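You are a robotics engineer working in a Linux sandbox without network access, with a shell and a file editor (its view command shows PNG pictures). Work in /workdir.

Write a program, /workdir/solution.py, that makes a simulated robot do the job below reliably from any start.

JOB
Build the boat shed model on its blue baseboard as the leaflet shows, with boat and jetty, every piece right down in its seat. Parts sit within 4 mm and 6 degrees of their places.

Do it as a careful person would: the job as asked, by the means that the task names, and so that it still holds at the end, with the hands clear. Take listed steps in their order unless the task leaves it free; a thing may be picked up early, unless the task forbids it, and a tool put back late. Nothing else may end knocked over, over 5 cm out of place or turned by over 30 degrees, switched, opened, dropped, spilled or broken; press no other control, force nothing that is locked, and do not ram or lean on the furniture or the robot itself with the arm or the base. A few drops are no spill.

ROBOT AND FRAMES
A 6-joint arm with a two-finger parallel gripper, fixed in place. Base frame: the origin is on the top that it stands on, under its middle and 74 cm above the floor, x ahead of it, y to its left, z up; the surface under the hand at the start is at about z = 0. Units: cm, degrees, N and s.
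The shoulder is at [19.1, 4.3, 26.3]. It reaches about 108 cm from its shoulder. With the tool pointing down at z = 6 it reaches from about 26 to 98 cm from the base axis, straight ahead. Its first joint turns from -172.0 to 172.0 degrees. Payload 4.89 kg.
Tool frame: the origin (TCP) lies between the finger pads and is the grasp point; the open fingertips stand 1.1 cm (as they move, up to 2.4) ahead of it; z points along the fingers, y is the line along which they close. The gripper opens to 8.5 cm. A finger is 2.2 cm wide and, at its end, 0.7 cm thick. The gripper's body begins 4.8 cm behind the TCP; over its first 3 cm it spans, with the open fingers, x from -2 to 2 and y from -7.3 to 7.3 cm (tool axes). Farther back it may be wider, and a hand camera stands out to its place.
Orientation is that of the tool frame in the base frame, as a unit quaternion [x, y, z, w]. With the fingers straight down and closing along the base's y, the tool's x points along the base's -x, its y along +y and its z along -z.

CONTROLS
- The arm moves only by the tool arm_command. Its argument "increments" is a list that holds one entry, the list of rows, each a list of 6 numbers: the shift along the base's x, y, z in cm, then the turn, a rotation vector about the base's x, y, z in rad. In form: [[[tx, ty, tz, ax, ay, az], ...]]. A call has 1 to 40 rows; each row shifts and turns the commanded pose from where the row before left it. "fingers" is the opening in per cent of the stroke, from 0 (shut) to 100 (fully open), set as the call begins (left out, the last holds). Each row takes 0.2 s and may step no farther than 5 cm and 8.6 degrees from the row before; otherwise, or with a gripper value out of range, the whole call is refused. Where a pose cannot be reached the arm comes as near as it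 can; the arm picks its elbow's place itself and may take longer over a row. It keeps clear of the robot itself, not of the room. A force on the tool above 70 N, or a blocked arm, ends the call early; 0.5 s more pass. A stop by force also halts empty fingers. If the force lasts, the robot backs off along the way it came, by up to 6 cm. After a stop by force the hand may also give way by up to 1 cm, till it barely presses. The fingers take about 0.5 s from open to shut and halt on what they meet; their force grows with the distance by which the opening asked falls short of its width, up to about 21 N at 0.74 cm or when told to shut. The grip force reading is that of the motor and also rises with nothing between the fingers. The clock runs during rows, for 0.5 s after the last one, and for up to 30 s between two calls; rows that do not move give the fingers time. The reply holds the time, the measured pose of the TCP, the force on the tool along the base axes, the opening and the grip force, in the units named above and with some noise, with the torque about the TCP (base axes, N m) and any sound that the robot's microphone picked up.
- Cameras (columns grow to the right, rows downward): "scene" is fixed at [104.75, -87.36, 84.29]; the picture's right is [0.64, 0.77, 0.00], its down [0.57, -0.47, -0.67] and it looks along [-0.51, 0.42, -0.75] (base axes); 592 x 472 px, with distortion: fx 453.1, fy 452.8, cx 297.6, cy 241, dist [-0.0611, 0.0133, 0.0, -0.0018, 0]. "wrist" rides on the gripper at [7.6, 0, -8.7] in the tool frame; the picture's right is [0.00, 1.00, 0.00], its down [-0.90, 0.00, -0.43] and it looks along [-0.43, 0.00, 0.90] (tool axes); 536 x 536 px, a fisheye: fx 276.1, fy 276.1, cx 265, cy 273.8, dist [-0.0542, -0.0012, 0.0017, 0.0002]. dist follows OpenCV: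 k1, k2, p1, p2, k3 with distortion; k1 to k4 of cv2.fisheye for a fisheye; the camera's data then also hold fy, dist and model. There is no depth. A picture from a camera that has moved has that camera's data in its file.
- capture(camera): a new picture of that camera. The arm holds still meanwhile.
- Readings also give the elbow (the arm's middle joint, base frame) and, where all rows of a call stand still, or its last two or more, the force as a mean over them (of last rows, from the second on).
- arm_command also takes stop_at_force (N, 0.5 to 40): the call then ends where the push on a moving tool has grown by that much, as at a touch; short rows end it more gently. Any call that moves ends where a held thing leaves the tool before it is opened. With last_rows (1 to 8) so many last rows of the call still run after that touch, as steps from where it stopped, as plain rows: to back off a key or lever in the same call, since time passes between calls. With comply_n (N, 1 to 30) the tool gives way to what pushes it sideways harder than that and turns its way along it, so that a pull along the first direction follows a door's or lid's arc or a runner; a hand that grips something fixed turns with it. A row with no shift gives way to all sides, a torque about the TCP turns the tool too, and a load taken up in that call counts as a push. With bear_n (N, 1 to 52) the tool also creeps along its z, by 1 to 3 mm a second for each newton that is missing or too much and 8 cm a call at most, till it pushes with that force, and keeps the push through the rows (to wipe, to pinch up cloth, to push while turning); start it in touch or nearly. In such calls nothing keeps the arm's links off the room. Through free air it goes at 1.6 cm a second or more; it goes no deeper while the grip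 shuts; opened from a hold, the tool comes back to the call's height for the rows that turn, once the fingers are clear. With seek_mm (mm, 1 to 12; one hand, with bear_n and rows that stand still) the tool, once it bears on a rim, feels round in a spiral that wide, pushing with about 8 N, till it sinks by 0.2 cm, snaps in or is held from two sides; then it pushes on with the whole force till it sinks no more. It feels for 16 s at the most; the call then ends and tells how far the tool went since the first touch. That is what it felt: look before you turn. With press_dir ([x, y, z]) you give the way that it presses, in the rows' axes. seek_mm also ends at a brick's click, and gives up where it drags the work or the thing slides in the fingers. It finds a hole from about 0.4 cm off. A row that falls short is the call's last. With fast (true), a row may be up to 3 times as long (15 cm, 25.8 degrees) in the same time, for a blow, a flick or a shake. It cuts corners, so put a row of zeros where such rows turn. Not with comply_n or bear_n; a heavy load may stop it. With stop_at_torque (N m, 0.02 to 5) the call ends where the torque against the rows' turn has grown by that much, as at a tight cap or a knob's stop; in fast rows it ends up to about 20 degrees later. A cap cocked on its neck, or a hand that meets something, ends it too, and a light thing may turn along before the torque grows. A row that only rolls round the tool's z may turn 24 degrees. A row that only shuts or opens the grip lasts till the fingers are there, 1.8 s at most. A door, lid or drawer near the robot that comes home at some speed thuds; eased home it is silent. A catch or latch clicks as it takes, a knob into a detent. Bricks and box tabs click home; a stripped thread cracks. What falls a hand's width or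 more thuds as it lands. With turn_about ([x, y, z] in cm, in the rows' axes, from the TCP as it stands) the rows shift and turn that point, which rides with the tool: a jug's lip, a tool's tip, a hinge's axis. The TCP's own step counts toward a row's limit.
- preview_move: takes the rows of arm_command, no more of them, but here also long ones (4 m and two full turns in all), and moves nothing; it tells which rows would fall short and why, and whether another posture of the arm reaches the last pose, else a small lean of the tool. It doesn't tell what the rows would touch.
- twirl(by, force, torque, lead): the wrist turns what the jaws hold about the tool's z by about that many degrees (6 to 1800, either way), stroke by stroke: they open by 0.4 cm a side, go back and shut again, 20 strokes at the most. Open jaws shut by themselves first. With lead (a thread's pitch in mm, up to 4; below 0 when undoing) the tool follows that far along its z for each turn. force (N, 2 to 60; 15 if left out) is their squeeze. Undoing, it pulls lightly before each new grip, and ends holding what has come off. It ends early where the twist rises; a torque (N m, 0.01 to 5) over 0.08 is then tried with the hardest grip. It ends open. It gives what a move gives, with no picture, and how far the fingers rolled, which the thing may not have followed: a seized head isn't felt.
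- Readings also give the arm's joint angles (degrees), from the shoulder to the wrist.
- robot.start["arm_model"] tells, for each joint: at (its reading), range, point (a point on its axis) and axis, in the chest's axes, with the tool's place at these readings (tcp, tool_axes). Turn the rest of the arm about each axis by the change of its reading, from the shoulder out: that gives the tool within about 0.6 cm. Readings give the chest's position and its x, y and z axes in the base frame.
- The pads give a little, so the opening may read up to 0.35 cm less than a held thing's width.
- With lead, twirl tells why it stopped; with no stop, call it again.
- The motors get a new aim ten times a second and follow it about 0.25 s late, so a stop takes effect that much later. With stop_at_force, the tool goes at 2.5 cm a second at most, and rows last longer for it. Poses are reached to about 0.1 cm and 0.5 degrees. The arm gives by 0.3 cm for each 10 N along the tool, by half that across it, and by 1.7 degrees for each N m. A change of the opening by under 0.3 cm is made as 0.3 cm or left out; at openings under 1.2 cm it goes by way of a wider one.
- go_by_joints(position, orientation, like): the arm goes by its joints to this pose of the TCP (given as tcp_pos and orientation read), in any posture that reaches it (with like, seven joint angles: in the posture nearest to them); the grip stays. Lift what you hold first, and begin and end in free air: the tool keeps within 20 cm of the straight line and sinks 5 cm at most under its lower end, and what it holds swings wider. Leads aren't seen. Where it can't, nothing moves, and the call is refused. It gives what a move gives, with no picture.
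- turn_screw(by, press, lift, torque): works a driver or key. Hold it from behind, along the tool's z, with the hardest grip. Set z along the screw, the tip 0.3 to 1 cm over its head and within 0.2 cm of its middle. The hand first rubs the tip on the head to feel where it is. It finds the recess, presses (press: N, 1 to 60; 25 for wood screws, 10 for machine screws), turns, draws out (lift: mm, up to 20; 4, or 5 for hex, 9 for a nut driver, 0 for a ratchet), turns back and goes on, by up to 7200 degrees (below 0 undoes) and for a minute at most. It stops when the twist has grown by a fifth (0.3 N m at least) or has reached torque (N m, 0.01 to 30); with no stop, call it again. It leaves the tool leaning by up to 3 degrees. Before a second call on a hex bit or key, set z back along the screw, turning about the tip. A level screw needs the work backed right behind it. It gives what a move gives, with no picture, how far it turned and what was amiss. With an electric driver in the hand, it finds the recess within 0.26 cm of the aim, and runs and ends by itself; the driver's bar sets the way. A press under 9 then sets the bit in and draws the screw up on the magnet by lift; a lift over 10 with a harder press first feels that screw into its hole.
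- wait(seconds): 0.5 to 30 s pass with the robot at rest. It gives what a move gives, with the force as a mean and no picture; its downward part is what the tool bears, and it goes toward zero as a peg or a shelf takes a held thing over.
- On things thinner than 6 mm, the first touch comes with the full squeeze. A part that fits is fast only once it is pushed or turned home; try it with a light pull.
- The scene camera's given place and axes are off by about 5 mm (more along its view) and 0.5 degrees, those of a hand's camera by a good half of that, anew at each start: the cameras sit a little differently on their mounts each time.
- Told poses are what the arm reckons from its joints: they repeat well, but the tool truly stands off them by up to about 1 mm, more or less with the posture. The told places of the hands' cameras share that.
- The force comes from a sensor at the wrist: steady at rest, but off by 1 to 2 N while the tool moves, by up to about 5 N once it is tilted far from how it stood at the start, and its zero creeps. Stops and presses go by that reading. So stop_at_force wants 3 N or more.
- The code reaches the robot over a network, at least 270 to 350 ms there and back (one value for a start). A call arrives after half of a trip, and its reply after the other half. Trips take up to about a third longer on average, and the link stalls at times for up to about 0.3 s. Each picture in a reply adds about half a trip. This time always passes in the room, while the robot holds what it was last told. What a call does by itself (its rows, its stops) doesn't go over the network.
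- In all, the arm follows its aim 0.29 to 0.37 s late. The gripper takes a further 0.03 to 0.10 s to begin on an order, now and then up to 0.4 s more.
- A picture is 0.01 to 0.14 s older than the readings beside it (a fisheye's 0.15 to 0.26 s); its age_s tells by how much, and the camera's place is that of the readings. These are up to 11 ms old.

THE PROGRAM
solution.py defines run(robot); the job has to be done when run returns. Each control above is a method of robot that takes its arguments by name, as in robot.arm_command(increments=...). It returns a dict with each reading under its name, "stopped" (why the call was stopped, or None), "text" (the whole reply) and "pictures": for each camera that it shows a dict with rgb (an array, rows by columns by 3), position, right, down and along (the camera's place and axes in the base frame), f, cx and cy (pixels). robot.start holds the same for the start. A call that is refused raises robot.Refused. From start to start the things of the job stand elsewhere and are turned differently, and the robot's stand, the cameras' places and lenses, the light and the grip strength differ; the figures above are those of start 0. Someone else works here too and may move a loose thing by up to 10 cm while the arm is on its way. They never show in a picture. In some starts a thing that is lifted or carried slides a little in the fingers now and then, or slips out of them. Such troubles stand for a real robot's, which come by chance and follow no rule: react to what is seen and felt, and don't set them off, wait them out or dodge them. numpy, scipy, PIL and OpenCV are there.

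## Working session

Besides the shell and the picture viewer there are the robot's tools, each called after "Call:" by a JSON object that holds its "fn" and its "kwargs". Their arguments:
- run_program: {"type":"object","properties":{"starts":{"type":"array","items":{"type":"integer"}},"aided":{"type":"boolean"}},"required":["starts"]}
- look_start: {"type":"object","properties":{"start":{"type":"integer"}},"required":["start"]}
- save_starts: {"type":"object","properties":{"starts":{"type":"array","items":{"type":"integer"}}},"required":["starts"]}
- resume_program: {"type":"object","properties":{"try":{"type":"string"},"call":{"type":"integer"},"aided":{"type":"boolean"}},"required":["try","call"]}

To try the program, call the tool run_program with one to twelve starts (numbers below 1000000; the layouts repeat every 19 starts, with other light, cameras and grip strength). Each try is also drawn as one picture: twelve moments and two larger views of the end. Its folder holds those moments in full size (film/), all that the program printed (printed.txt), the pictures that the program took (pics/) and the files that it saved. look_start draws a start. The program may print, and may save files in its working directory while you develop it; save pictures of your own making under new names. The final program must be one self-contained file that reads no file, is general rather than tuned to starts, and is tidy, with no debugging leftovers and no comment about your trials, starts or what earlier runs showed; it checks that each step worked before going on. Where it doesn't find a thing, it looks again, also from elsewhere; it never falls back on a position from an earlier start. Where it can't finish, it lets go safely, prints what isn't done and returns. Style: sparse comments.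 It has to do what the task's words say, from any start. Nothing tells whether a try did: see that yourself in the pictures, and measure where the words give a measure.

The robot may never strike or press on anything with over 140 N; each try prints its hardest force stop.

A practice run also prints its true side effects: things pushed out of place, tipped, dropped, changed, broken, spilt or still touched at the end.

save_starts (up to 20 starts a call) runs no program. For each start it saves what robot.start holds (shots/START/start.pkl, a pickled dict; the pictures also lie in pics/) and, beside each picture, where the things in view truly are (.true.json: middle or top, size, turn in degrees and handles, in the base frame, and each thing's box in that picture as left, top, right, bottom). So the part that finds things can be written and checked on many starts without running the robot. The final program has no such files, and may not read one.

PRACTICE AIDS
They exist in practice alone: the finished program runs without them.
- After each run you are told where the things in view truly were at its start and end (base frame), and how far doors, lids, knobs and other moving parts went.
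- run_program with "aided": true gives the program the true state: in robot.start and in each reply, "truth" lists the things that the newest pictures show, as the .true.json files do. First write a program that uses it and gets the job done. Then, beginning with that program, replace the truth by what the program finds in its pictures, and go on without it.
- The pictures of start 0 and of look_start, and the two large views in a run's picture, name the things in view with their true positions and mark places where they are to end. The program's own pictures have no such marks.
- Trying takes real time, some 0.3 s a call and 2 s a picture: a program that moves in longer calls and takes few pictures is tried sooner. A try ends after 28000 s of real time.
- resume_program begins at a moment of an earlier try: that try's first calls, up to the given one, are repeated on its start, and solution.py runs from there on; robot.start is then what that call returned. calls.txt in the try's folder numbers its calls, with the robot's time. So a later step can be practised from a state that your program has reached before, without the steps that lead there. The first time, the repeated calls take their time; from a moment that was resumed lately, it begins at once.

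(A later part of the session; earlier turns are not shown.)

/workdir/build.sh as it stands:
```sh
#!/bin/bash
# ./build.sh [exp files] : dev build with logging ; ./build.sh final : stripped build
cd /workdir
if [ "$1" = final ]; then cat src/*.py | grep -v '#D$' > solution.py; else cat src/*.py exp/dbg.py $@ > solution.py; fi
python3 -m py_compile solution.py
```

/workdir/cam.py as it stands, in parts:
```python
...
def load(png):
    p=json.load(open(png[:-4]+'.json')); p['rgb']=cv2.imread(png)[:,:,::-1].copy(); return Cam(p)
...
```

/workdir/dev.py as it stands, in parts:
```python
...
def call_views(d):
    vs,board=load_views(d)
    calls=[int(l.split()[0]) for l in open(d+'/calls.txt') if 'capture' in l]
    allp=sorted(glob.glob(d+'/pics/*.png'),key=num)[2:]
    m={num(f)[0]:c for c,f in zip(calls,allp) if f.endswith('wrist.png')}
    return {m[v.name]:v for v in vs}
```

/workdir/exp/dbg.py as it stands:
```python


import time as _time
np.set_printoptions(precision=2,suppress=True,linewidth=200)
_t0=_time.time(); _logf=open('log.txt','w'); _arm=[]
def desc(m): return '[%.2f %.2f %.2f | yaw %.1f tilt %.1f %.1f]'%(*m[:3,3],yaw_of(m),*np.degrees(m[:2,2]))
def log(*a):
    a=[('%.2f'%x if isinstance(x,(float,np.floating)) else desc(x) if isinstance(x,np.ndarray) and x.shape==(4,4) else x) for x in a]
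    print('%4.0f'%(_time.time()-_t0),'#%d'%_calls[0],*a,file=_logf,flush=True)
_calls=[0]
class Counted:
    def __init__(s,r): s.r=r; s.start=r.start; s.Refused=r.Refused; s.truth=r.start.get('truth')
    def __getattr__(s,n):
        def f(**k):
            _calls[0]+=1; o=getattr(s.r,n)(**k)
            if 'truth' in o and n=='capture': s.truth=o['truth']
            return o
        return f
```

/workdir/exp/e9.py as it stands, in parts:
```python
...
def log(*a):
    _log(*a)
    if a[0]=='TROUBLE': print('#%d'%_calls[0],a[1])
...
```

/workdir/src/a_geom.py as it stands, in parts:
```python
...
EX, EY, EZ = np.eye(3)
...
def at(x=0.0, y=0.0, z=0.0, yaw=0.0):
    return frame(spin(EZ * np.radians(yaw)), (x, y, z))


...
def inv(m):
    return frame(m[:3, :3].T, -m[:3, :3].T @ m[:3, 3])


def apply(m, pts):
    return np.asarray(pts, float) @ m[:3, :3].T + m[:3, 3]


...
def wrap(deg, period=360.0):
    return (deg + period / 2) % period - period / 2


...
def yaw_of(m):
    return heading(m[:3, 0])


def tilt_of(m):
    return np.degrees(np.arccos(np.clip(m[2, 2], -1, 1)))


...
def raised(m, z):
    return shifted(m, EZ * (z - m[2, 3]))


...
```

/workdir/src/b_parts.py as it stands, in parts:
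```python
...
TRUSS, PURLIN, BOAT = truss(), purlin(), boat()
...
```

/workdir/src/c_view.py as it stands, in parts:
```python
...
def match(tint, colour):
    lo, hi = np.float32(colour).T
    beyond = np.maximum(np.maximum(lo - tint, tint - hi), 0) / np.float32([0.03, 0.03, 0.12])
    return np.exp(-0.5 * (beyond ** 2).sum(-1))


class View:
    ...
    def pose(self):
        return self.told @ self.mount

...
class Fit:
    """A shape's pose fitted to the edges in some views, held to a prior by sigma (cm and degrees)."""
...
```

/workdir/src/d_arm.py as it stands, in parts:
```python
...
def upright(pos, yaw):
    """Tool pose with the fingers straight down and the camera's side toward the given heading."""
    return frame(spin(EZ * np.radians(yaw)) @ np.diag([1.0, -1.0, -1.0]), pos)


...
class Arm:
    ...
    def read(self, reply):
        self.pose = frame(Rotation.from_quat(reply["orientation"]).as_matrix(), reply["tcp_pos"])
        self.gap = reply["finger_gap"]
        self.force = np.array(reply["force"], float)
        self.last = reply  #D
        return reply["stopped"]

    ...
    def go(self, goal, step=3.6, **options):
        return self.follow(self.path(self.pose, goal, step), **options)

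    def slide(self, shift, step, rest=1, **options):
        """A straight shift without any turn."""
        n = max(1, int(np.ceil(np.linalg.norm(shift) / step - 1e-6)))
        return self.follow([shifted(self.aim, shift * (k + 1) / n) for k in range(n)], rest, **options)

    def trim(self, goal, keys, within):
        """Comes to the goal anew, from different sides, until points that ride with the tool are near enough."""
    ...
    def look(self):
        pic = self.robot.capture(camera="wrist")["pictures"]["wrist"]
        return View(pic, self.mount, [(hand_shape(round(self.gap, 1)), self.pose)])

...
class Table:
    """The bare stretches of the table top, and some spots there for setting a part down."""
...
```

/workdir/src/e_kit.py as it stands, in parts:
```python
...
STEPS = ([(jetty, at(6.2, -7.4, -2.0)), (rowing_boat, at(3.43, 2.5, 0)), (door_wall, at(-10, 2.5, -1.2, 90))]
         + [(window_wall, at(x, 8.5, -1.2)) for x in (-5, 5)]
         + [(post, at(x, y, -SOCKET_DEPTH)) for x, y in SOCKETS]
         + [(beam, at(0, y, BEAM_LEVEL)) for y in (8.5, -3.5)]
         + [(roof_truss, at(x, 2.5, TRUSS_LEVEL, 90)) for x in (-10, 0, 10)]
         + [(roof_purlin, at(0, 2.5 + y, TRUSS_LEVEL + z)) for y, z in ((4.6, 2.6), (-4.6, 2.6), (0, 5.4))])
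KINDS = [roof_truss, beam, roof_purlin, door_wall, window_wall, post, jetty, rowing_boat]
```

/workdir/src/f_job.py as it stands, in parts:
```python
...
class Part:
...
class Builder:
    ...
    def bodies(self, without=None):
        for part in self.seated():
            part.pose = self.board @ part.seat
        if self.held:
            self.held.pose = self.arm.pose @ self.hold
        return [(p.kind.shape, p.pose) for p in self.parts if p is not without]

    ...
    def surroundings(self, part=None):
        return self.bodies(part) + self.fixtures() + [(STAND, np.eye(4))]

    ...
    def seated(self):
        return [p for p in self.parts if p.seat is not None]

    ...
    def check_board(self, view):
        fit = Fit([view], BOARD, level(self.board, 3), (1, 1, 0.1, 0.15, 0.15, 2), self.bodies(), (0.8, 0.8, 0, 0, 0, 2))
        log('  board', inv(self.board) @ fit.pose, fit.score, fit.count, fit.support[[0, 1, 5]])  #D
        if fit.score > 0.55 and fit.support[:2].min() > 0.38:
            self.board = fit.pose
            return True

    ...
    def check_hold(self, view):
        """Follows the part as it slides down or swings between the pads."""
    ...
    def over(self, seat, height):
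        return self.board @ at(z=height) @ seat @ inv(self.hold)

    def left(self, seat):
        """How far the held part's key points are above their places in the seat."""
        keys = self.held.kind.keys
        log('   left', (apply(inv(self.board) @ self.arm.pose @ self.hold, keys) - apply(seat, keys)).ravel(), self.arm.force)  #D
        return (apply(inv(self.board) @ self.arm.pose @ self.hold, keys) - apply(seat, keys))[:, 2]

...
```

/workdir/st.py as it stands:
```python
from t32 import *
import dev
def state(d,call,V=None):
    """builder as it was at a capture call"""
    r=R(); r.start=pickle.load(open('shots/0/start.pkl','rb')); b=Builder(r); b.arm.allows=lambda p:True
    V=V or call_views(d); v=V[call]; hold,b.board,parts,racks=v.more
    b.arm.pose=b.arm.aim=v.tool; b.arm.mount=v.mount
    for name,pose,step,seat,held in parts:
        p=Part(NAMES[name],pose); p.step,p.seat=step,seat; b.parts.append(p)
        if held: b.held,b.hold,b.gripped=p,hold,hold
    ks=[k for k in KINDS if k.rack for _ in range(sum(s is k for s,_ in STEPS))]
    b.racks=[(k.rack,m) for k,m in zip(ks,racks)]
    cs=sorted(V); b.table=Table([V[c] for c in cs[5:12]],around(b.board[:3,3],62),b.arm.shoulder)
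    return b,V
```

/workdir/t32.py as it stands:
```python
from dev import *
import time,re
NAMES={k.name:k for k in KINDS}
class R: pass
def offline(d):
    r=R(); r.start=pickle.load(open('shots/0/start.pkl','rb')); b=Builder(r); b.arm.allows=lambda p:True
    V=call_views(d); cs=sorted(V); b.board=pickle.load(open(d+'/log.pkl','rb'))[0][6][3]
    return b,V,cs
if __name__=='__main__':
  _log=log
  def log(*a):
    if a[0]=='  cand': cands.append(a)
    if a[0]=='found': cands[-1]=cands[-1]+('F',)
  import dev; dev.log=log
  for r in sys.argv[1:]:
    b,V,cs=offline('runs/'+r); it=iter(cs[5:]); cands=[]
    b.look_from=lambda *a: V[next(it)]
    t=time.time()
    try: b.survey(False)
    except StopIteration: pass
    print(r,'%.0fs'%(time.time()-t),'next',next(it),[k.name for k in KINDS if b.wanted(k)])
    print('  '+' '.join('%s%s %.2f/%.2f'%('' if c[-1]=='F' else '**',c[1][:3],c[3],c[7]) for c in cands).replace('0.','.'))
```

View /workdir/tmp/o.png

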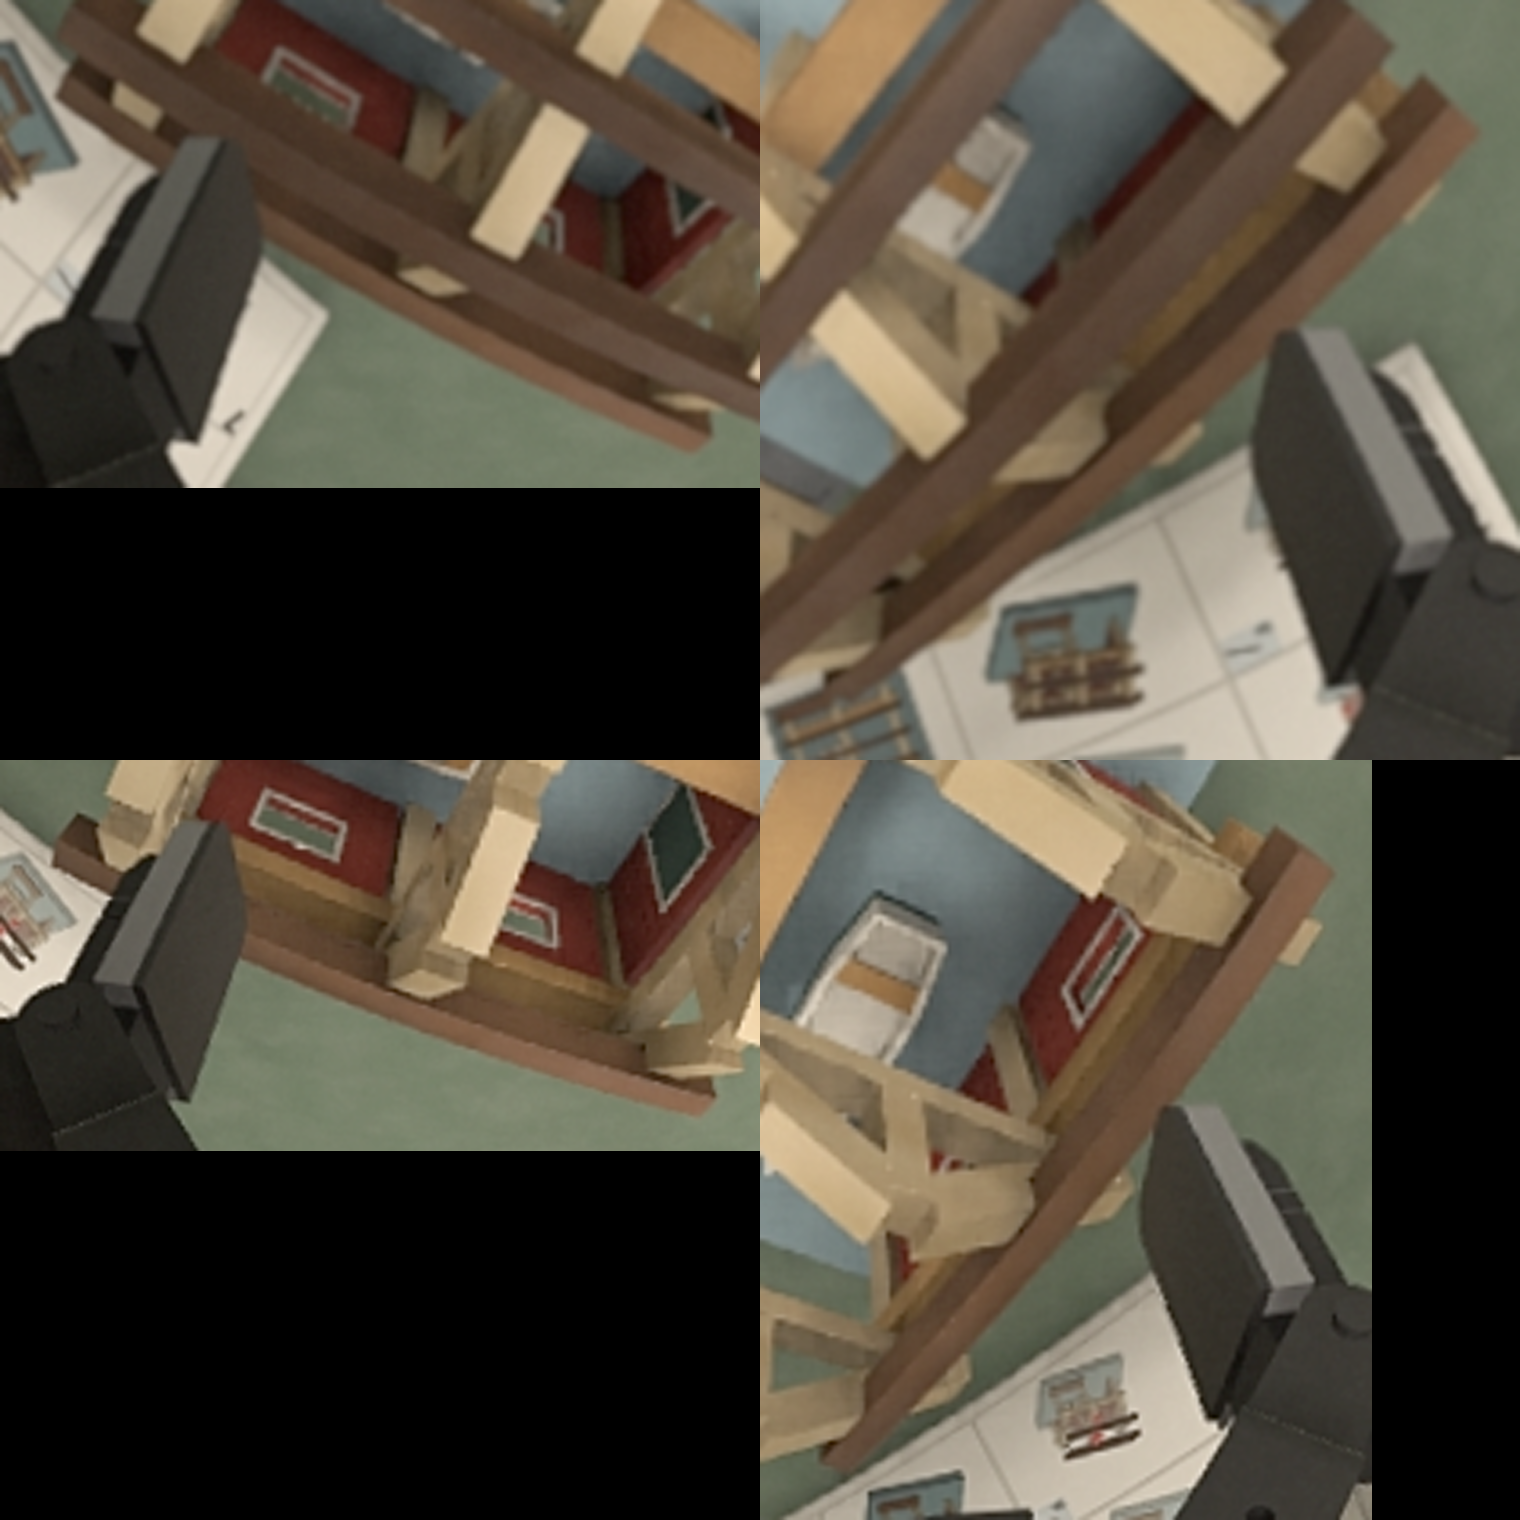

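```bash
cd /workdir; cat > pl.py <<'E'
import sys,re,glob
kind=sys.argv[1]
for d in sorted(sum((glob.glob('runs/'+a) for a in sys.argv[2:]),[])):
    cur=None; n=0
    for l in open(d+'/log.txt',errors='ignore'):
        m=re.match(r' *\d+ #(\d+) +(.*)',l)
        if not m: continue
        c,t=m.groups()
        if t.startswith('plan '):
            if cur: print(cur)
            cur=None
            if t.startswith('plan '+kind) and n<int(4):
                n+=1; g=re.findall(r'-?[\d.]+',t); cur='%s #%s x%s f%s'%(d[-2:],c,g[0],g[3])
        if cur is None: continue
        if t.startswith('insert'): cur+=' s'+t.split()[1]
        if t.startswith('left'):
            v=[float(x) for x in re.findall(r'-?\d+\.?\d*(?:e-?\d+)?',t)]
            cur+=(' | %+.2f %+.2f/%+.2f >'%((v[0]+v[3])/2,v[1],v[4])) if v[2]>1.85 else ' %.2f/%.2f'%(v[2],v[5])
        if t.startswith('sits '+kind) and 'S(' not in cur:
            v=re.findall(r'-?\d+\.?\d*',t); cur+=' S(z%s p%s)'%(v[2],v[4])
        if t.startswith('TROUBLE'): cur+=' !'+t[-12:]
    if cur: print(cur)
E
python3 pl.py purlin '016*' '017*' | cut -c1-230
```

```text
40 #438 x-2.6 f180 s16 | -0.02 -0.01/-0.07 > 0.11/0.09 0.12/0.07 S(z0.06 p0.3)
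40 #471 x-7 f180 s17 | +0.00 -0.05/+0.01 > 0.02/0.01 0.01/0.03 S(z0.06 p0.7)
40 #503 x-2.6 f180 s18 | -0.02 +0.04/+0.04 > 0.17/0.13 0.12/0.13 S(z-0.20 p0.0) ! in its seat !nnot take it !nnot take it !nnot take it !nnot take it !nnot take it !nnot take it !where it was !where it was !nnot take it !nnot take
41 #419 x-2.6 f180 s16 | -0.02 -0.02/-0.04 > 0.57/0.58 0.34/0.37 | +0.01 +0.04/+0.01 > 0.05/0.05 -0.16/-0.14 S(z-0.08 p0.2)
41 #451 x-2.6 f180 s17 | +0.03 +0.00/-0.04 > 0.13/0.12 0.10/0.08 S(z0.05 p0.4)
41 #477 x-5.5 f0 s18 | +0.03 -0.03/-0.02 > 0.06/0.18 0.00/0.09 S(z0.04 p-0.3) ! in its seat ! in its seat ! in its seat ! in its seat ! in its seat
42 #431 x-2.6 f180 s16 | -0.03 -0.01/-0.05 > 0.42/0.43 0.27/0.30 | -0.00 -0.02/-0.02 > 0.42/0.42 0.28/0.29 | -0.15 +0.02/+0.00 > -0.02/-0.03 -0.22/-0.20 S(z-0.31 p0.1)
42 #471 x-2.6 f180 s17 | -0.03 +0.01/+0.00 > 0.10/0.11 0.09/0.10 S(z-0.00 p0.0)
42 #496 x-5.5 f0 s18 | +0.04 -0.01/-0.02 > 0.03/0.03 -0.00/-0.01 S(z0.01 p0.1)
43 #466 x-7 f180 s16 | +0.05 -0.04/+0.04 > 0.13/0.29 -0.06/0.24 S(z-0.00 p-0.2)
43 #496 x-2.6 f180 s17 | +0.05 +0.01/+0.00 > 0.04/0.08 0.11/0.13 S(z-0.00 p0.0)
43 #523 x-7 f180 s18 | +0.01 +0.03/+0.01 > 0.04/-0.01 0.01/-0.05 S(z-0.01 p0.3) ! in its seat
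43 #588 x0. f-2.5
44 #407 x-2.6 f180 s16 !for the hand s16 | -0.04 -0.01/+0.03 > 0.09/0.26 -0.06/0.10 S(z-0.22 p-0.2)
44 #437 x-2.6 f180 s17 | -0.03 +0.06/-0.01 > 0.08/0.07 0.05/0.01 S(z-0.00 p0.0)
44 #467 x-4 f180 s18 | +0.02 +0.00/-0.00 > -0.07/-0.08 0.06/0.04 S(z0.04 p0.4)
45 #454 x-4 f180 s16 | +0.04 -0.01/+0.03 > 0.02/-0.01 -0.14/-0.14 S(z-0.01 p0.0)
45 #479 x2.6 f0 s17 | +0.03 -0.03/+0.01 > 0.12/0.12 0.15/0.12 S(z0.03 p-0.5)
45 #509 x-2.6 f180 s18 | +0.01 -0.02/-0.00 > 0.07/0.08 0.08/0.10 S(z-0.00 p-0.3)
46 #464 x-2.6 f180 s16 | +0.00 -0.03/+0.05 > -0.11/0.04 -0.21/-0.00 S(z-0.10 p-0.3) !nnot take it !nnot take it !nnot take it !nnot take it !nnot take it !nnot take it !nnot take it !nnot take it !nnot take it !nnot take it !nnot 
47 #436 x-5.5 f180 s16 | -0.01 +0.01/+0.01 > 0.13/0.37 -0.12/0.14 S(z-0.01 p-2.0) ! in its seat
47 #499 x-2.6 f180 s16 | +0.03 -0.02/+0.03 > 0.04/-0.04 -0.14/-0.23 S(z-0.01 p-0.0)
47 #524 x-4 f180 s17 | +0.02 +0.06/-0.03 > 0.15/0.12 0.11/0.06 S(z0.09 p0.3)
47 #555 x-2.6 f180 s18 | -0.00 +0.03/-0.04 > 0.06/0.02 0.16/0.11 S(z-0.08 p0.4)
48 #469 x-4 f180 s16 | +0.03 +0.03/+0.03 > 0.42/0.30 0.27/0.17 | -0.03 +0.01/+0.01 > 0.13/0.27 -0.18/-0.05 S(z-0.01 p-0.0)
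48 #505 x-2.6 f180 s17 | +0.04 +0.02/+0.04 > 0.10/0.12 0.11/0.12 S(z0.05 p0.3)
48 #530 x2.6 f0 !where it was
48 #553 x-2.6 f180 s18 | +0.03 +0.01/-0.04 > 0.74/0.67 1.00/0.14 | +0.01 +0.04/+0.03 > 0.12/0.13 0.02/0.02 S(z0.02 p0.0)
49 #478 x-2.6 f180 s16 | -0.02 +0.03/+0.00 > 0.03/0.11 -0.12/0.01 S(z-0.01 p-0.1)
49 #502 x-2.6 f180 s17 | +0.01 -0.01/+0.01 > 0.11/0.09 0.10/0.09 S(z0.02 p-0.1)
49 #525 x-2.6 f180 s18 | +0.04 -0.00/+0.01 > 0.21/0.19 0.11/0.07 S(z0.01 p-0.0)
51 #548 x-2.6 f180 s16 | -0.01 +0.03/+0.01 > 0.13/0.31 -0.05/0.15 S(z-0.20 p-0.2)
51 #575 x-4 f180 s17 | +0.03 +0.04/+0.02 > -0.06/-0.09 -0.03/-0.05 S(z0.03 p-0.1)
51 #601 x2.6 f0 s18 | -0.01 -0.01/+0.01 > 0.07/0.07 0.14/0.12 S(z0.03 p-0.3) ! in its seat
51 #662 x0. f2.5
52 #470 x2.6 f0 s16 | -0.02 +0.06/-0.03 > -0.03/0.03 -0.12/-0.07 S(z-0.01 p0.0)
52 #498 x-5.5 f180 s17 | -0.05 -0.01/-0.04 > 0.11/0.22 0.14/0.26 | +0.00 +0.01/-0.01 > 0.04/0.19 0.12/0.24 S(z0.01 p-0.2)
52 #533 x-2.6 f180 s18 | +0.02 -0.01/-0.03 > 1.00/1.10 1.00/1.10 | -0.01 +0.00/-0.05 > 1.02/1.13 0.39/0.68 | -0.15 +0.06/-0.03 > 0.10/0.16 0.07/0.12 S(z-0.25 p-0.1) ! in its seat
52 #668 x0. f-2.5 !where it was !for the hand !for the hand !for the hand !for the hand !for the hand !for the hand !for the hand !for the hand !for the hand
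53 #467 x2.6 f0 s16 | -0.01 +0.02/+0.02 > 0.32/0.15 0.04/-0.10 S(z-0.01 p0.0)
53 #495 x-5.5 f180 s17 | -0.01 -0.02/+0.02 > -0.04/-0.00 0.04/0.12 S(z-0.01 p0.0)
53 #520 x-2.6 f180 s18 | -0.00 -0.02/+0.01 > 0.28/0.41 0.24/0.35 | +0.02 +0.04/+0.04 > 0.27/0.30 0.29/0.37 | -0.11 +0.03/+0.04 > 0.25/0.32 0.30/0.38 | +0.16 -0.00/-0.01 > 0.39/0.30 0.56/0.50 | -0.01 -0.15/-0.12 > 0.91/0.79 0.90/0.
53 #619 x2.6 f0 s16 | +0.01 -0.02/-0.00 > 0.13/0.16 -0.12/-0.09 S(z-0.21 p-0.3)
```

```bash
cd /workdir; cat > t38.py <<'E'
from st import *
d='runs/017_start42'; V=call_views(d); cs=sorted(V)
# views with the held purlin, and all trusses seated
ims=[]
for c in cs:
    hold,board,parts,_=V[c].more
    if 430<c<475: print(c,[n for n,p,s,se,h in parts if h],end='; ')
b,_=state(d,448,V) if 448 in V else (None,None)
for c in [c for c in cs if 440<c<470]:
    b,_=state(d,c,V); b.bodies(); v=V[c]
    o=''
    for q in sorted(b.seated(),key=lambda p:p.step):
        if q.kind is roof_truss:
            f=Fit([v],TRUSS,q.pose,(.1,.1,.01,.5,.01,.6),b.surroundings(q)); e=inv(b.board)@f.pose@inv(q.seat)
            n=apply(inv(b.board)@f.pose,(4.6,0,3))-apply(q.seat,(4.6,0,3))
            o+=' %s %.2f/%d'%(n[:2].round(2),f.score,f.count)
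    print(c,o)
v=V[[c for c in cs if 440<c<470][2]]
cv2.imwrite('tmp/o.png',cv2.resize(v.img[:,:,::-1],None,fx=2.2,fy=2.2,interpolation=cv2.INTER_CUBIC))
E
python3 t38.py
```

```text
434 []; 437 []; 444 ['purlin']; 447 ['purlin']; 453 ['purlin']; 455 ['purlin']; 459 ['purlin']; 461 ['purlin']; 466 ['purlin']; 469 []; 474 []; 444  [0.   0.01] 0.82/6 [-0.03 -0.09] 0.93/345 [-0.01 -0.08] 0.98/192
447  [-0.01 -0.05] 0.85/18 [-0.02 -0.06] 0.92/257 [-0.01 -0.06] 0.97/194
453  [-0.03  0.12] 0.93/12 [-0.02 -0.05] 0.86/219 [-0.   -0.06] 0.99/196
455  [-0.01  0.03] 0.89/18 [-0.01 -0.07] 0.91/260 [ 0.   -0.06] 1.00/194
459  [-0.06  0.09] 0.79/11 [-0.04 -0.06] 0.85/218 [-0.02 -0.06] 0.99/196
461  [0.03 0.02] 0.86/15 [-0.01 -0.05] 0.93/261 [-0.01 -0.05] 0.99/194
466  [-0.07  0.08] 0.79/10 [-0.05 -0.06] 0.83/206 [-0.05 -0.05] 0.98/192
469  [ 0.02 -0.  ] 0.90/71 [-0.   -0.07] 0.86/263 [ 0.01 -0.06] 1.00/202[ WARN:0@4.121] global loadsave.cpp:1063 imwrite_ Unsupported depth image for selected encoder is fallbacked to CV_8U.
```

View /workdir/tmp/o.png

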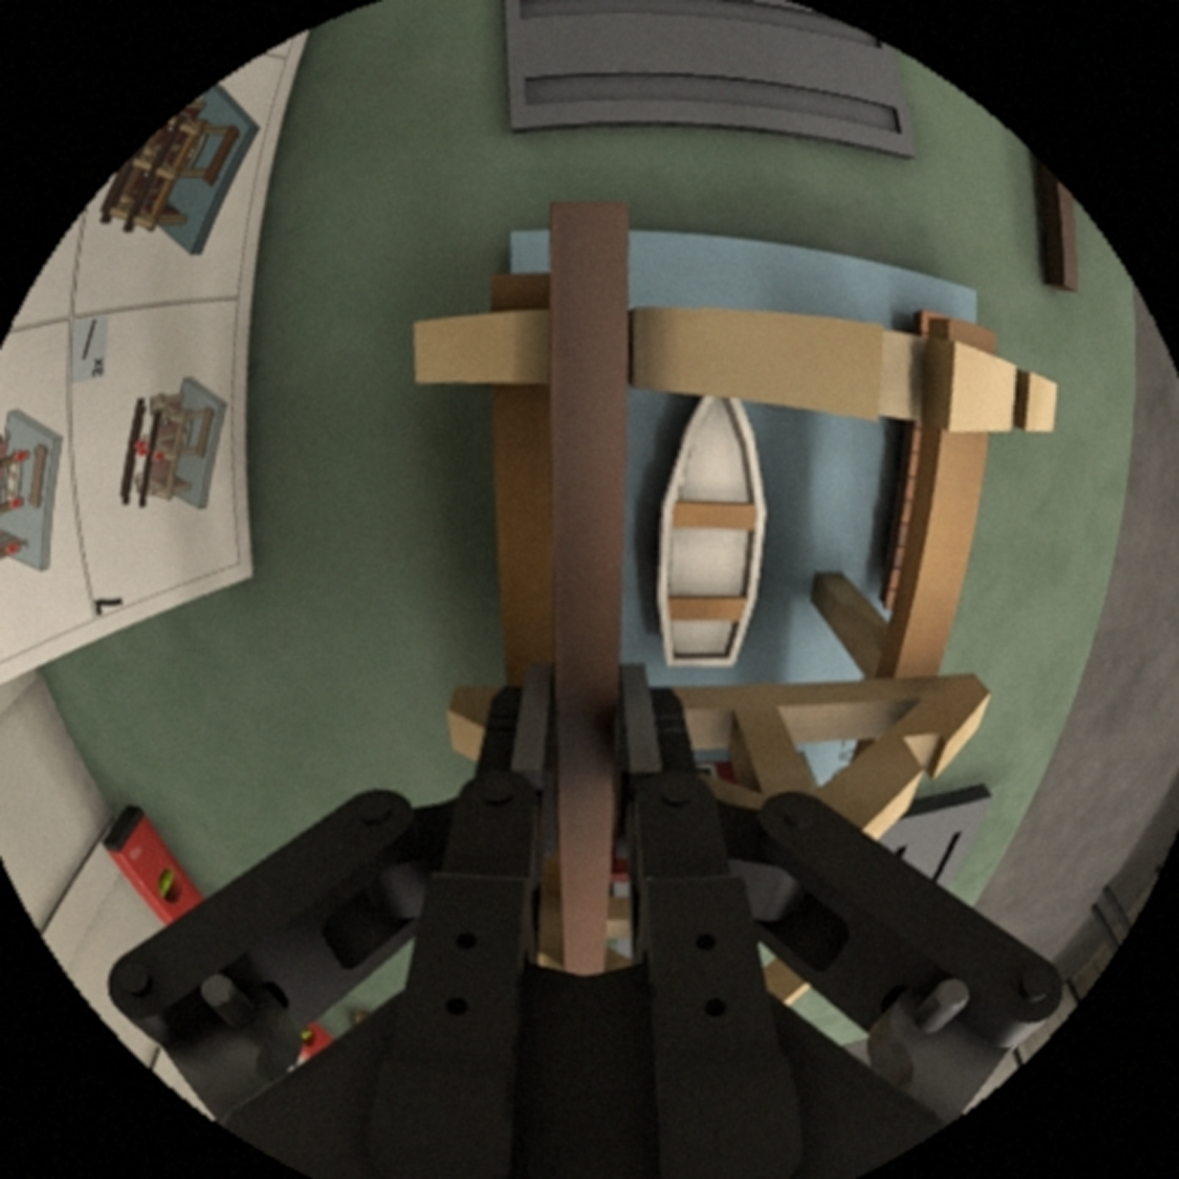

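```bash
cd /workdir; cat > mkres.py <<'E'
from st import *
import base64,zlib
d,c=sys.argv[1],int(sys.argv[2]); b,V=state(d,c)
mount=pickle.load(open(d+'/log.pkl','rb'))[1]
S=dict(more=V[c].more,mount=mount,table=b.table.__dict__,gap=round(float(V[c].blockers[0][0].solids[2][:,1].max()*-2-.04),2))
S['table']['space']=S['table']['space'].astype(np.float32).round(1)
open('exp/state.py','w').write('''

import pickle,base64,zlib
def restore(robot):
    S=pickle.loads(zlib.decompress(base64.b64decode(%r)))
    b=Builder(robot); b.arm.mount[:]=S['mount']; hold,b.board,parts,racks=S['more']; N={k.name:k for k in KINDS}
    for name,pose,step,seat,held in parts:
        p=Part(N[name],pose); p.step,p.seat=step,seat; b.parts.append(p)
        if held: b.held,b.hold,b.gripped,b.width,b.direct=p,hold,hold,b.arm.gap,True
    ks=[k for k in KINDS if k.rack for _ in range(sum(s is k for s,_ in STEPS))]
    b.racks=[(k.rack,m) for k,m in zip(ks,racks)]
    b.table=Table.__new__(Table); b.table.__dict__.update(S['table']); b.home=upright((34,-44,35),180)
    return b
'''%base64.b64encode(zlib.compress(pickle.dumps(S))).decode())
E
python3 mkres.py runs/017_start42 447; ls -la exp/state.py; cat > exp/e10.py <<'E'


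def run(robot):
    robot=Counted(robot); b=restore(robot); a=b.arm; kind=roof_purlin
    def trusses(v):
        o=''
        for q in sorted(b.seated(),key=lambda p:p.step)[-2:]:
            f=Fit([v],TRUSS,b.board@q.seat,(.1,.1,.01,.5,.01,.6),b.surroundings(q))
            n=apply(inv(b.board)@f.pose,(4.6,0,3))-apply(q.seat,(4.6,0,3)); o+=' %s'%(n[:2].round(2))
        return o
    def attempt(seat,dx,dy):
        a.trim(b.over(seat@at(dx,dy),2.05),apply(b.hold,kind.keys),0.04)
        e=(apply(inv(b.board)@a.pose@b.hold,kind.keys)-apply(seat,kind.keys))
        a.slide(-EZ*2.8,0.06,stop_at_force=5); l=b.left(seat); f=a.force
        a.slide(EZ*(2.3-l.min()),0.3)
        v=a.look(); b.check_hold(v); b.check_board(v)
        print('x %+.2f y %+.2f/%+.2f -> %.2f'%(e[:,0].mean(),e[0,1],e[1,1],l.mean()),trusses(v),'pitch %.1f'%tilt_of(a.pose@b.hold))
    v=a.look(); b.check_hold(v); b.check_board(v); print(trusses(v))
    seat=STEPS[16][1]
    if abs(wrap(yaw_of(inv(b.board)@a.pose@b.hold)))>90: seat=seat@at(yaw=180)
    for dx,dy in [(x,0) for x in (.3,.2,.1,0,-.1,-.2,-.3,-.2,-.1,0,.1,.2)]+[(0,y) for y in (0,.07,.14,.21,.28,0,-.07,-.14,-.21,-.28)]:
        attempt(seat,dx,dy)
    pickle.dump(0,open('log.pkl','wb'))
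E
./build.sh exp/state.py exp/e10.py
```

```text
-rw-r--r-- 1 agent agent 20175 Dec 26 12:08 exp/state.py
```

Call:
{"fn": "resume_program", "kwargs": {"try": "017_start42", "call": 447, "aided": true}}

```text
start 42: the program ran to its end; ended at 1302 s after 134 calls; force stops 0; side effects: shed purlin is still touched; picture: runs/018_start42/film.png
truly, at the start (base frame, cm): boat shed baseboard middle [35.3, -51.2, 1.9], turned 131.0 degrees; model post middle [52.6, -75.0, 6.2], turned 135.0 degrees; model post middle [49.2, -71.7, 6.2], turned 135.0 degrees; model post middle [45.9, -68.4, 6.2], turned 135.0 degrees; model post middle [56.0, -71.6, 6.2], turned 135.0 degrees; model post middle [52.6, -68.3, 6.2], turned 135.0 degrees; model post middle [49.3, -65.0, 6.2], turned 135.0 degrees; model window wall middle [65.8, -55.1, 4.7], turned 135.0 degrees; model window wall middle [62.2, -58.7, 4.7], turned 135.0 degrees; model door wall middle [58.7, -62.2, 4.7], turned 135.0 degrees; model rowing boat middle [63.3, -79.8, 1.2], turned 19.0 degrees; model jetty middle [80.6, -68.7, 1.9], turned -42.0 degrees; model wall beam middle [51.1, -34.1, 0.6], turned 133.0 degrees; model wall beam middle [47.2, -37.0, 0.6], turned 137.0 degrees; model roof truss middle [19.5, -35.0, 3.8], turned 135.0 degrees; model roof truss middle [15.6, -31.1, 3.8], turned 135.0 degrees
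truly, at the end (base frame, cm): boat shed baseboard middle [35.3, -51.2, 1.9], turned 131.0 degrees; model post middle [31.3, -41.4, 6.8], turned 131.0 degrees; model post middle [28.9, -56.9, 6.8], turned 131.0 degrees; model post middle [37.9, -48.9, 6.8], turned -139.0 degrees; model post middle [35.5, -64.4, 6.8], turned 131.0 degrees; model window wall middle [25.6, -53.1, 6.0], turned 131.0 degrees; model window wall middle [32.2, -60.6, 6.0], turned 131.0 degrees; model door wall middle [40.0, -60.4, 6.0], turned 41.0 degrees; model rowing boat middle [31.2, -50.3, 4.2], turned 131.0 degrees; model jetty middle [36.8, -41.7, 2.9], turned -49.0 degrees; model wall beam middle [37.9, -49.0, 11.1], turned 131.0 degrees; model wall beam middle [28.9, -56.9, 11.1], turned 131.0 degrees; model roof truss middle [40.0, -60.4, 15.0], turned 131.0 degrees; model roof truss middle [33.4, -52.9, 15.0], turned 131.0 degrees; model roof truss middle [26.8, -45.4, 15.0], turned 131.0 degrees; model roof beam middle [28.3, -9.4, 1.0], turned 133.0 degrees
 [-0.03 -0.07] [-0.   -0.08]
x -0.29 y +0.02/+0.00 -> 0.66  [-0.03 -0.07] [-0.01 -0.07] pitch 0.2
x -0.18 y +0.00/-0.01 -> 0.52  [-0.01 -0.05] [ 0.01 -0.05] pitch 0.2
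x -0.07 y +0.01/+0.02 -> 0.01  [-0.03 -0.03] [-0.01 -0.06] pitch 0.2
x +0.03 y +0.03/-0.00 -> 0.09  [-0.04 -0.04] [-0.01 -0.06] pitch 0.2
x +0.14 y -0.01/-0.00 -> 0.10  [-0.02 -0.02] [ 0.01 -0.04] pitch 0.2
x +0.20 y +0.03/+0.04 -> 0.54  [-0.02 -0.  ] [ 0.01 -0.03] pitch 0.2
x +0.32 y -0.01/+0.02 -> 0.59  [-0.02 -0.03] [-0.   -0.04] pitch 0.2
x +0.17 y +0.02/+0.04 -> 0.09  [-0.    0.01] [ 0.02 -0.  ] pitch 0.2
x +0.14 y -0.01/+0.02 -> 0.10  [ 0. -0.] [ 0.04 -0.01] pitch 0.2
x +0.03 y +0.01/+0.02 -> 0.11  [-0.01  0.  ] [ 0.01 -0.01] pitch 0.2
x -0.13 y +0.05/+0.06 -> 0.10  [-0.02 -0.01] [ 0.   -0.01] pitch 0.2
x -0.24 y -0.02/-0.02 -> 0.05  [-0.04  0.02] [-0.02 -0.01] pitch 0.2
x +0.02 y +0.01/+0.06 -> 0.05  [-0.04  0.  ] [-0.01 -0.02] pitch 0.2
x +0.00 y -0.05/-0.03 -> 0.13  [-0.03 -0.03] [-0.   -0.05] pitch 0.2
x +0.04 y -0.18/-0.16 -> 0.06  [-0.04 -0.06] [-0.01 -0.07] pitch 0.2
x +0.01 y -0.23/-0.22 -> 0.09  [-0.05 -0.06] [-0.02 -0.07] pitch 0.2
x +0.01 y -0.30/-0.27 -> 0.11  [-0.04 -0.04] [-0.02 -0.05] pitch 0.2
x -0.03 y +0.00/+0.03 -> 0.07  [-0.03 -0.06] [-0.01 -0.06] pitch 0.2
x +0.05 y +0.05/+0.04 -> 0.60  [-0.05 -0.05] [-0.02 -0.06] pitch 0.2
x +0.03 y +0.13/+0.16 -> 0.57  [-0.05 -0.04] [-0.01 -0.06] pitch 0.2
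x +0.00 y +0.18/+0.20 -> 0.55  [-0.05 -0.04] [-0.03 -0.05] pitch 0.2
x -0.05 y +0.27/+0.29 -> 0.53  [-0.06 -0.05] [-0.03 -0.05] pitch 0.2
```

```bash
cd /workdir; python3 - <<'E'
s=open('exp/e10.py').read()
old=s[s.index("    seat=STEPS[16][1]"):s.index("    pickle.dump")]
new='''    flip=abs(wrap(yaw_of(inv(b.board)@a.pose@b.hold)))>90
    for step,L in ((16,[(x,-.13) for x in (.35,.27,.2,0,-.2,-.27,-.35)]),(18,[(0,y) for y in (-.3,-.22,-.15,-.08,0,.08,.15,.22,.3,.22,.15,.08,0,-.08,-.15,-.22)]),(17,[(0,y) for y in (-.15,-.08,0,.1,.2,.3,.4,.5)])):
        seat=STEPS[step][1]; print('step',step)
        a.slide(EZ*(24-a.pose[2,3]),1); a.go(raised(b.over(seat@at(yaw=180*flip),0),24)); v=a.look(); b.check_board(v); a.go(b.over(seat@at(yaw=180*flip),2.4),.5)
        for dx,dy in L: attempt(seat@at(yaw=180*flip),dx*(1-2*flip),dy*(1-2*flip))
'''
s=s.replace(old,new)
open('exp/e10.py','w').write(s)
E
./build.sh exp/state.py exp/e10.py
```

```text
(no output)
```

Call:
{"fn": "resume_program", "kwargs": {"try": "017_start42", "call": 447, "aided": true}}

```text
start 42: the program ran to its end; ended at 1358 s after 168 calls; force stops 0; side effects: shed purlin is still touched; picture: runs/019_start42/film.png
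truly, at the start (base frame, cm): boat shed baseboard middle [35.3, -51.2, 1.9], turned 131.0 degrees; model post middle [52.6, -75.0, 6.2], turned 135.0 degrees; model post middle [49.2, -71.7, 6.2], turned 135.0 degrees; model post middle [45.9, -68.4, 6.2], turned 135.0 degrees; model post middle [56.0, -71.6, 6.2], turned 135.0 degrees; model post middle [52.6, -68.3, 6.2], turned 135.0 degrees; model post middle [49.3, -65.0, 6.2], turned 135.0 degrees; model window wall middle [65.8, -55.1, 4.7], turned 135.0 degrees; model window wall middle [62.2, -58.7, 4.7], turned 135.0 degrees; model door wall middle [58.7, -62.2, 4.7], turned 135.0 degrees; model rowing boat middle [63.3, -79.8, 1.2], turned 19.0 degrees; model jetty middle [80.6, -68.7, 1.9], turned -42.0 degrees; model wall beam middle [51.1, -34.1, 0.6], turned 133.0 degrees; model wall beam middle [47.2, -37.0, 0.6], turned 137.0 degrees; model roof truss middle [19.5, -35.0, 3.8], turned 135.0 degrees; model roof truss middle [15.6, -31.1, 3.8], turned 135.0 degrees
truly, at the end (base frame, cm): boat shed baseboard middle [35.3, -51.2, 1.9], turned 131.0 degrees; model post middle [28.9, -56.8, 6.8], turned 131.0 degrees; model post middle [37.9, -48.9, 6.8], turned -139.0 degrees; model post middle [35.5, -64.3, 6.8], turned 131.0 degrees; model window wall middle [25.6, -53.1, 6.0], turned 131.0 degrees; model window wall middle [32.2, -60.6, 6.0], turned 131.0 degrees; model door wall middle [40.0, -60.4, 6.0], turned 41.0 degrees; model rowing boat middle [31.2, -50.3, 4.2], turned 131.0 degrees; model jetty middle [36.8, -41.7, 2.9], turned -49.0 degrees; model wall beam middle [37.9, -49.0, 11.1], turned 131.0 degrees; model wall beam middle [28.9, -56.8, 11.1], turned 131.0 degrees; model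 roof truss middle [40.0, -60.4, 15.0], turned 131.0 degrees; model roof truss middle [33.4, -52.9, 15.0], turned 131.0 degrees; model roof truss middle [26.8, -45.4, 15.0], turned 131.0 degrees; model roof beam middle [28.3, -9.4, 1.0], turned 133.0 degrees; model roof beam middle [29.6, -17.2, 1.0], turned 130.0 degrees
 [-0.03 -0.06] [-0.01 -0.07]
step 16
x +0.36 y -0.11/-0.13 -> 0.57  [-0.01 -0.07] [-0.   -0.08] pitch 0.1
x +0.31 y -0.14/-0.13 -> 0.55  [-0.02 -0.06] [ 0.   -0.08] pitch 0.1
x +0.18 y -0.18/-0.14 -> 0.56  [-0.03 -0.09] [-0.01 -0.09] pitch 0.3
x +0.01 y -0.15/-0.16 -> 0.02  [-0.04 -0.06] [-0.01 -0.08] pitch 0.1
x -0.17 y -0.14/-0.11 -> 0.10  [-0.03 -0.08] [-0.02 -0.09] pitch 0.1
x -0.28 y -0.17/-0.16 -> 0.54  [-0.03 -0.08] [-0.03 -0.09] pitch 0.1
x -0.31 y -0.11/-0.11 -> 0.56  [-0.03 -0.07] [-0.02 -0.08] pitch 0.1
step 18
x +0.01 y -0.32/-0.30 -> 0.96  [-0.04 -0.07] [-0.03 -0.08] pitch 0.1
x -0.01 y -0.20/-0.17 -> 1.02  [-0.04 -0.06] [-0.03 -0.07] pitch 0.1
x +0.03 y -0.19/-0.16 -> 0.97  [-0.05 -0.07] [-0.03 -0.07] pitch 0.1
x -0.00 y -0.08/-0.06 -> 0.05  [-0.06 -0.06] [-0.04 -0.07] pitch 0.1
x +0.02 y -0.01/-0.00 -> 0.95  [-0.06 -0.06] [-0.04 -0.07] pitch 0.1
x -0.01 y +0.05/+0.07 -> 0.96  [-0.05 -0.06] [-0.03 -0.07] pitch 0.1
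x +0.02 y +0.13/+0.15 -> 0.97  [-0.05 -0.06] [-0.03 -0.07] pitch 0.1
x -0.02 y +0.24/+0.25 -> 0.97  [-0.04 -0.06] [-0.03 -0.07] pitch 0.1
x -0.00 y +0.31/+0.33 -> 0.96  [-0.06 -0.06] [-0.04 -0.08] pitch 0.1
x +0.05 y +0.20/+0.22 -> 0.95  [-0.03 -0.06] [-0.03 -0.06] pitch 0.1
x -0.02 y +0.12/+0.13 -> 0.88  [-0.03 -0.06] [-0.03 -0.06] pitch 0.1
x -0.00 y +0.08/+0.08 -> 0.93  [-0.05 -0.06] [-0.04 -0.07] pitch 0.1
x +0.03 y -0.01/+0.01 -> 0.93  [-0.05 -0.06] [-0.04 -0.06] pitch 0.1
x +0.02 y -0.10/-0.07 -> 0.07  [-0.06 -0.06] [-0.05 -0.06] pitch 0.1
x +0.02 y -0.15/-0.13 -> -0.01  [-0.06 -0.06] [-0.05 -0.06] pitch 0.1
x -0.01 y -0.25/-0.23 -> 0.96  [-0.03 -0.06] [-0.03 -0.07] pitch 0.1
step 17
x -0.01 y -0.12/-0.13 -> 0.62  [-0.05 -0.05] [-0.04 -0.07] pitch 0.1
x -0.02 y -0.06/-0.04 -> 0.10  [-0.05 -0.06] [-0.04 -0.07] pitch 0.1
x -0.01 y +0.01/+0.02 -> 0.06  [-0.03 -0.02] [-0.02 -0.05] pitch 0.1
x +0.01 y +0.07/+0.09 -> 0.07  [-0.04  0.04] [-0.02  0.02] pitch 0.1
x +0.00 y +0.18/+0.19 -> 0.10  [-0.05  0.04] [-0.02  0.03] pitch 0.1
x -0.02 y +0.32/+0.33 -> 1.56  [-0.04  0.03] [-0.02  0.02] pitch 0.1
x +0.00 y +0.43/+0.44 -> 1.51  [-0.06  0.02] [-0.03  0.01] pitch 0.1
x +0.01 y +0.47/+0.47 -> 1.65  [-0.04  0.02] [-0.01  0.01] pitch 0.1
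```

```bash
cd /workdir; for k in jetty boat door window post beam truss; do sed -i 's/n<int(4)/n<9/' pl.py; sed -i 's/if v\[2\]>1.85 else/if (v[2]>E+.12) else/; s/^kind=sys.argv\[1\]$/kind=sys.argv[1]; E=dict(jetty=2,boat=.7,door=1.2,window=1.2,post=2,beam=2.1,truss=.9,purlin=1.8)[kind]-.05/' pl.py; python3 pl.py $k '016*' '017*' > tmp/k.txt; echo "$k: $(grep -c ' s[0-9]' tmp/k.txt) insertions; retries:"; awk -F'|' 'NF>2' tmp/k.txt | cut -c1-170; grep -o '> [-0-9./ ]*S' tmp/k.txt | awk '{split($(NF-2),a,"/"); m=(a[1]>a[2]?a[1]:a[2]); printf "%.2f\n", m}' | sort -n | awk '{v[NR]=$1} END{print "   pre-left min/med/90/max",v[1],v[int(NR/2)],v[int(NR*.9)],v[NR-1],v[NR]}'; done
```

```text
jetty: 14 insertions; retries:
   pre-left min/med/90/max -0.02 0.03 0.06 0.07 0.08
boat: 14 insertions; retries:
   pre-left min/med/90/max 0.03 0.06 0.09 0.09 0.09
door: 14 insertions; retries:
   pre-left min/med/90/max 0.02 0.03 0.06 0.09 0.09
window: 29 insertions; retries:
52 #188 x0 f0 s4 | -0.00 +0.03/+0.04 > 1.25/1.26 1.19/1.21 | -0.02 +0.01/+0.03 > -0.00/0.02 0.01/0.03 S(z-0.01 p-0.1)
   pre-left min/med/90/max -0.10 0.04 0.08 0.10 0.10
post: 85 insertions; retries:
40 #265 x0 f0 s9 | +0.04 +0.01/+0.01 > | +0.01 -0.01/-0.01 > | -0.22 +0.00/+0.00 > | -0.00 +0.03/+0.03 > 0.07/0.07 0.11/0.13 S(z0.14 p0.2)
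43 #200 x0 f0 s5 | +0.03 -0.03/-0.03 > | +0.04 -0.04/-0.04 > | +0.09 -0.03/-0.04 > | -0.02 -0.02/-0.03 > 0.85/0.85 0.84/0.84 S(z0.21 p0.4)
45 #197 x0 f0 s5 | -0.04 +0.02/+0.02 > | -0.05 +0.00/-0.00 > | -0.23 +0.04/+0.04 > | -0.03 +0.03/+0.03 > 0.98/0.98 0.91/0.92 S(z0.02 p-0.0)
45 #222 x0 f0 s6 | -0.02 +0.01/+0.00 > 1.94/1.94 1.90/1.89 | +0.00 +0.04/+0.03 > 0.06/0.06 0.09/0.09 S(z0.01 p-0.0)
48 #184 x0 f0 s5 | -0.01 +0.02/+0.01 > 2.06/2.06 | -0.28 +0.06/+0.05 > | +0.03 -0.01/-0.02 > | -0.00 +0.00/-0.00 > | -0.15 +0.03/+0.02 > | +0.19 +0.03/+0.03 > | +0.18 +0.
48 #224 x0 f180 s6 | +0.01 +0.03/+0.03 > 1.84/1.83 1.87/1.86 | -0.02 -0.03/-0.03 > 0.07/0.07 0.11/0.11 S(z0.17 p-0.4)
51 #372 x0 f0 s9 | +0.03 +0.01/+0.00 > | +0.01 -0.01/-0.01 > | +0.09 -0.03/-0.03 > | +0.03 -0.01/-0.02 > 0.09/0.09 0.13/0.16 S(z0.01 p-0.1)
   pre-left min/med/90/max -0.03 0.08 0.85 0.96 0.98
beam: 28 insertions; retries:
   pre-left min/med/90/max -0.01 0.06 0.09 0.10 0.10
truss: 42 insertions; retries:
   pre-left min/med/90/max 0.03 0.06 0.08 0.10 0.11
```

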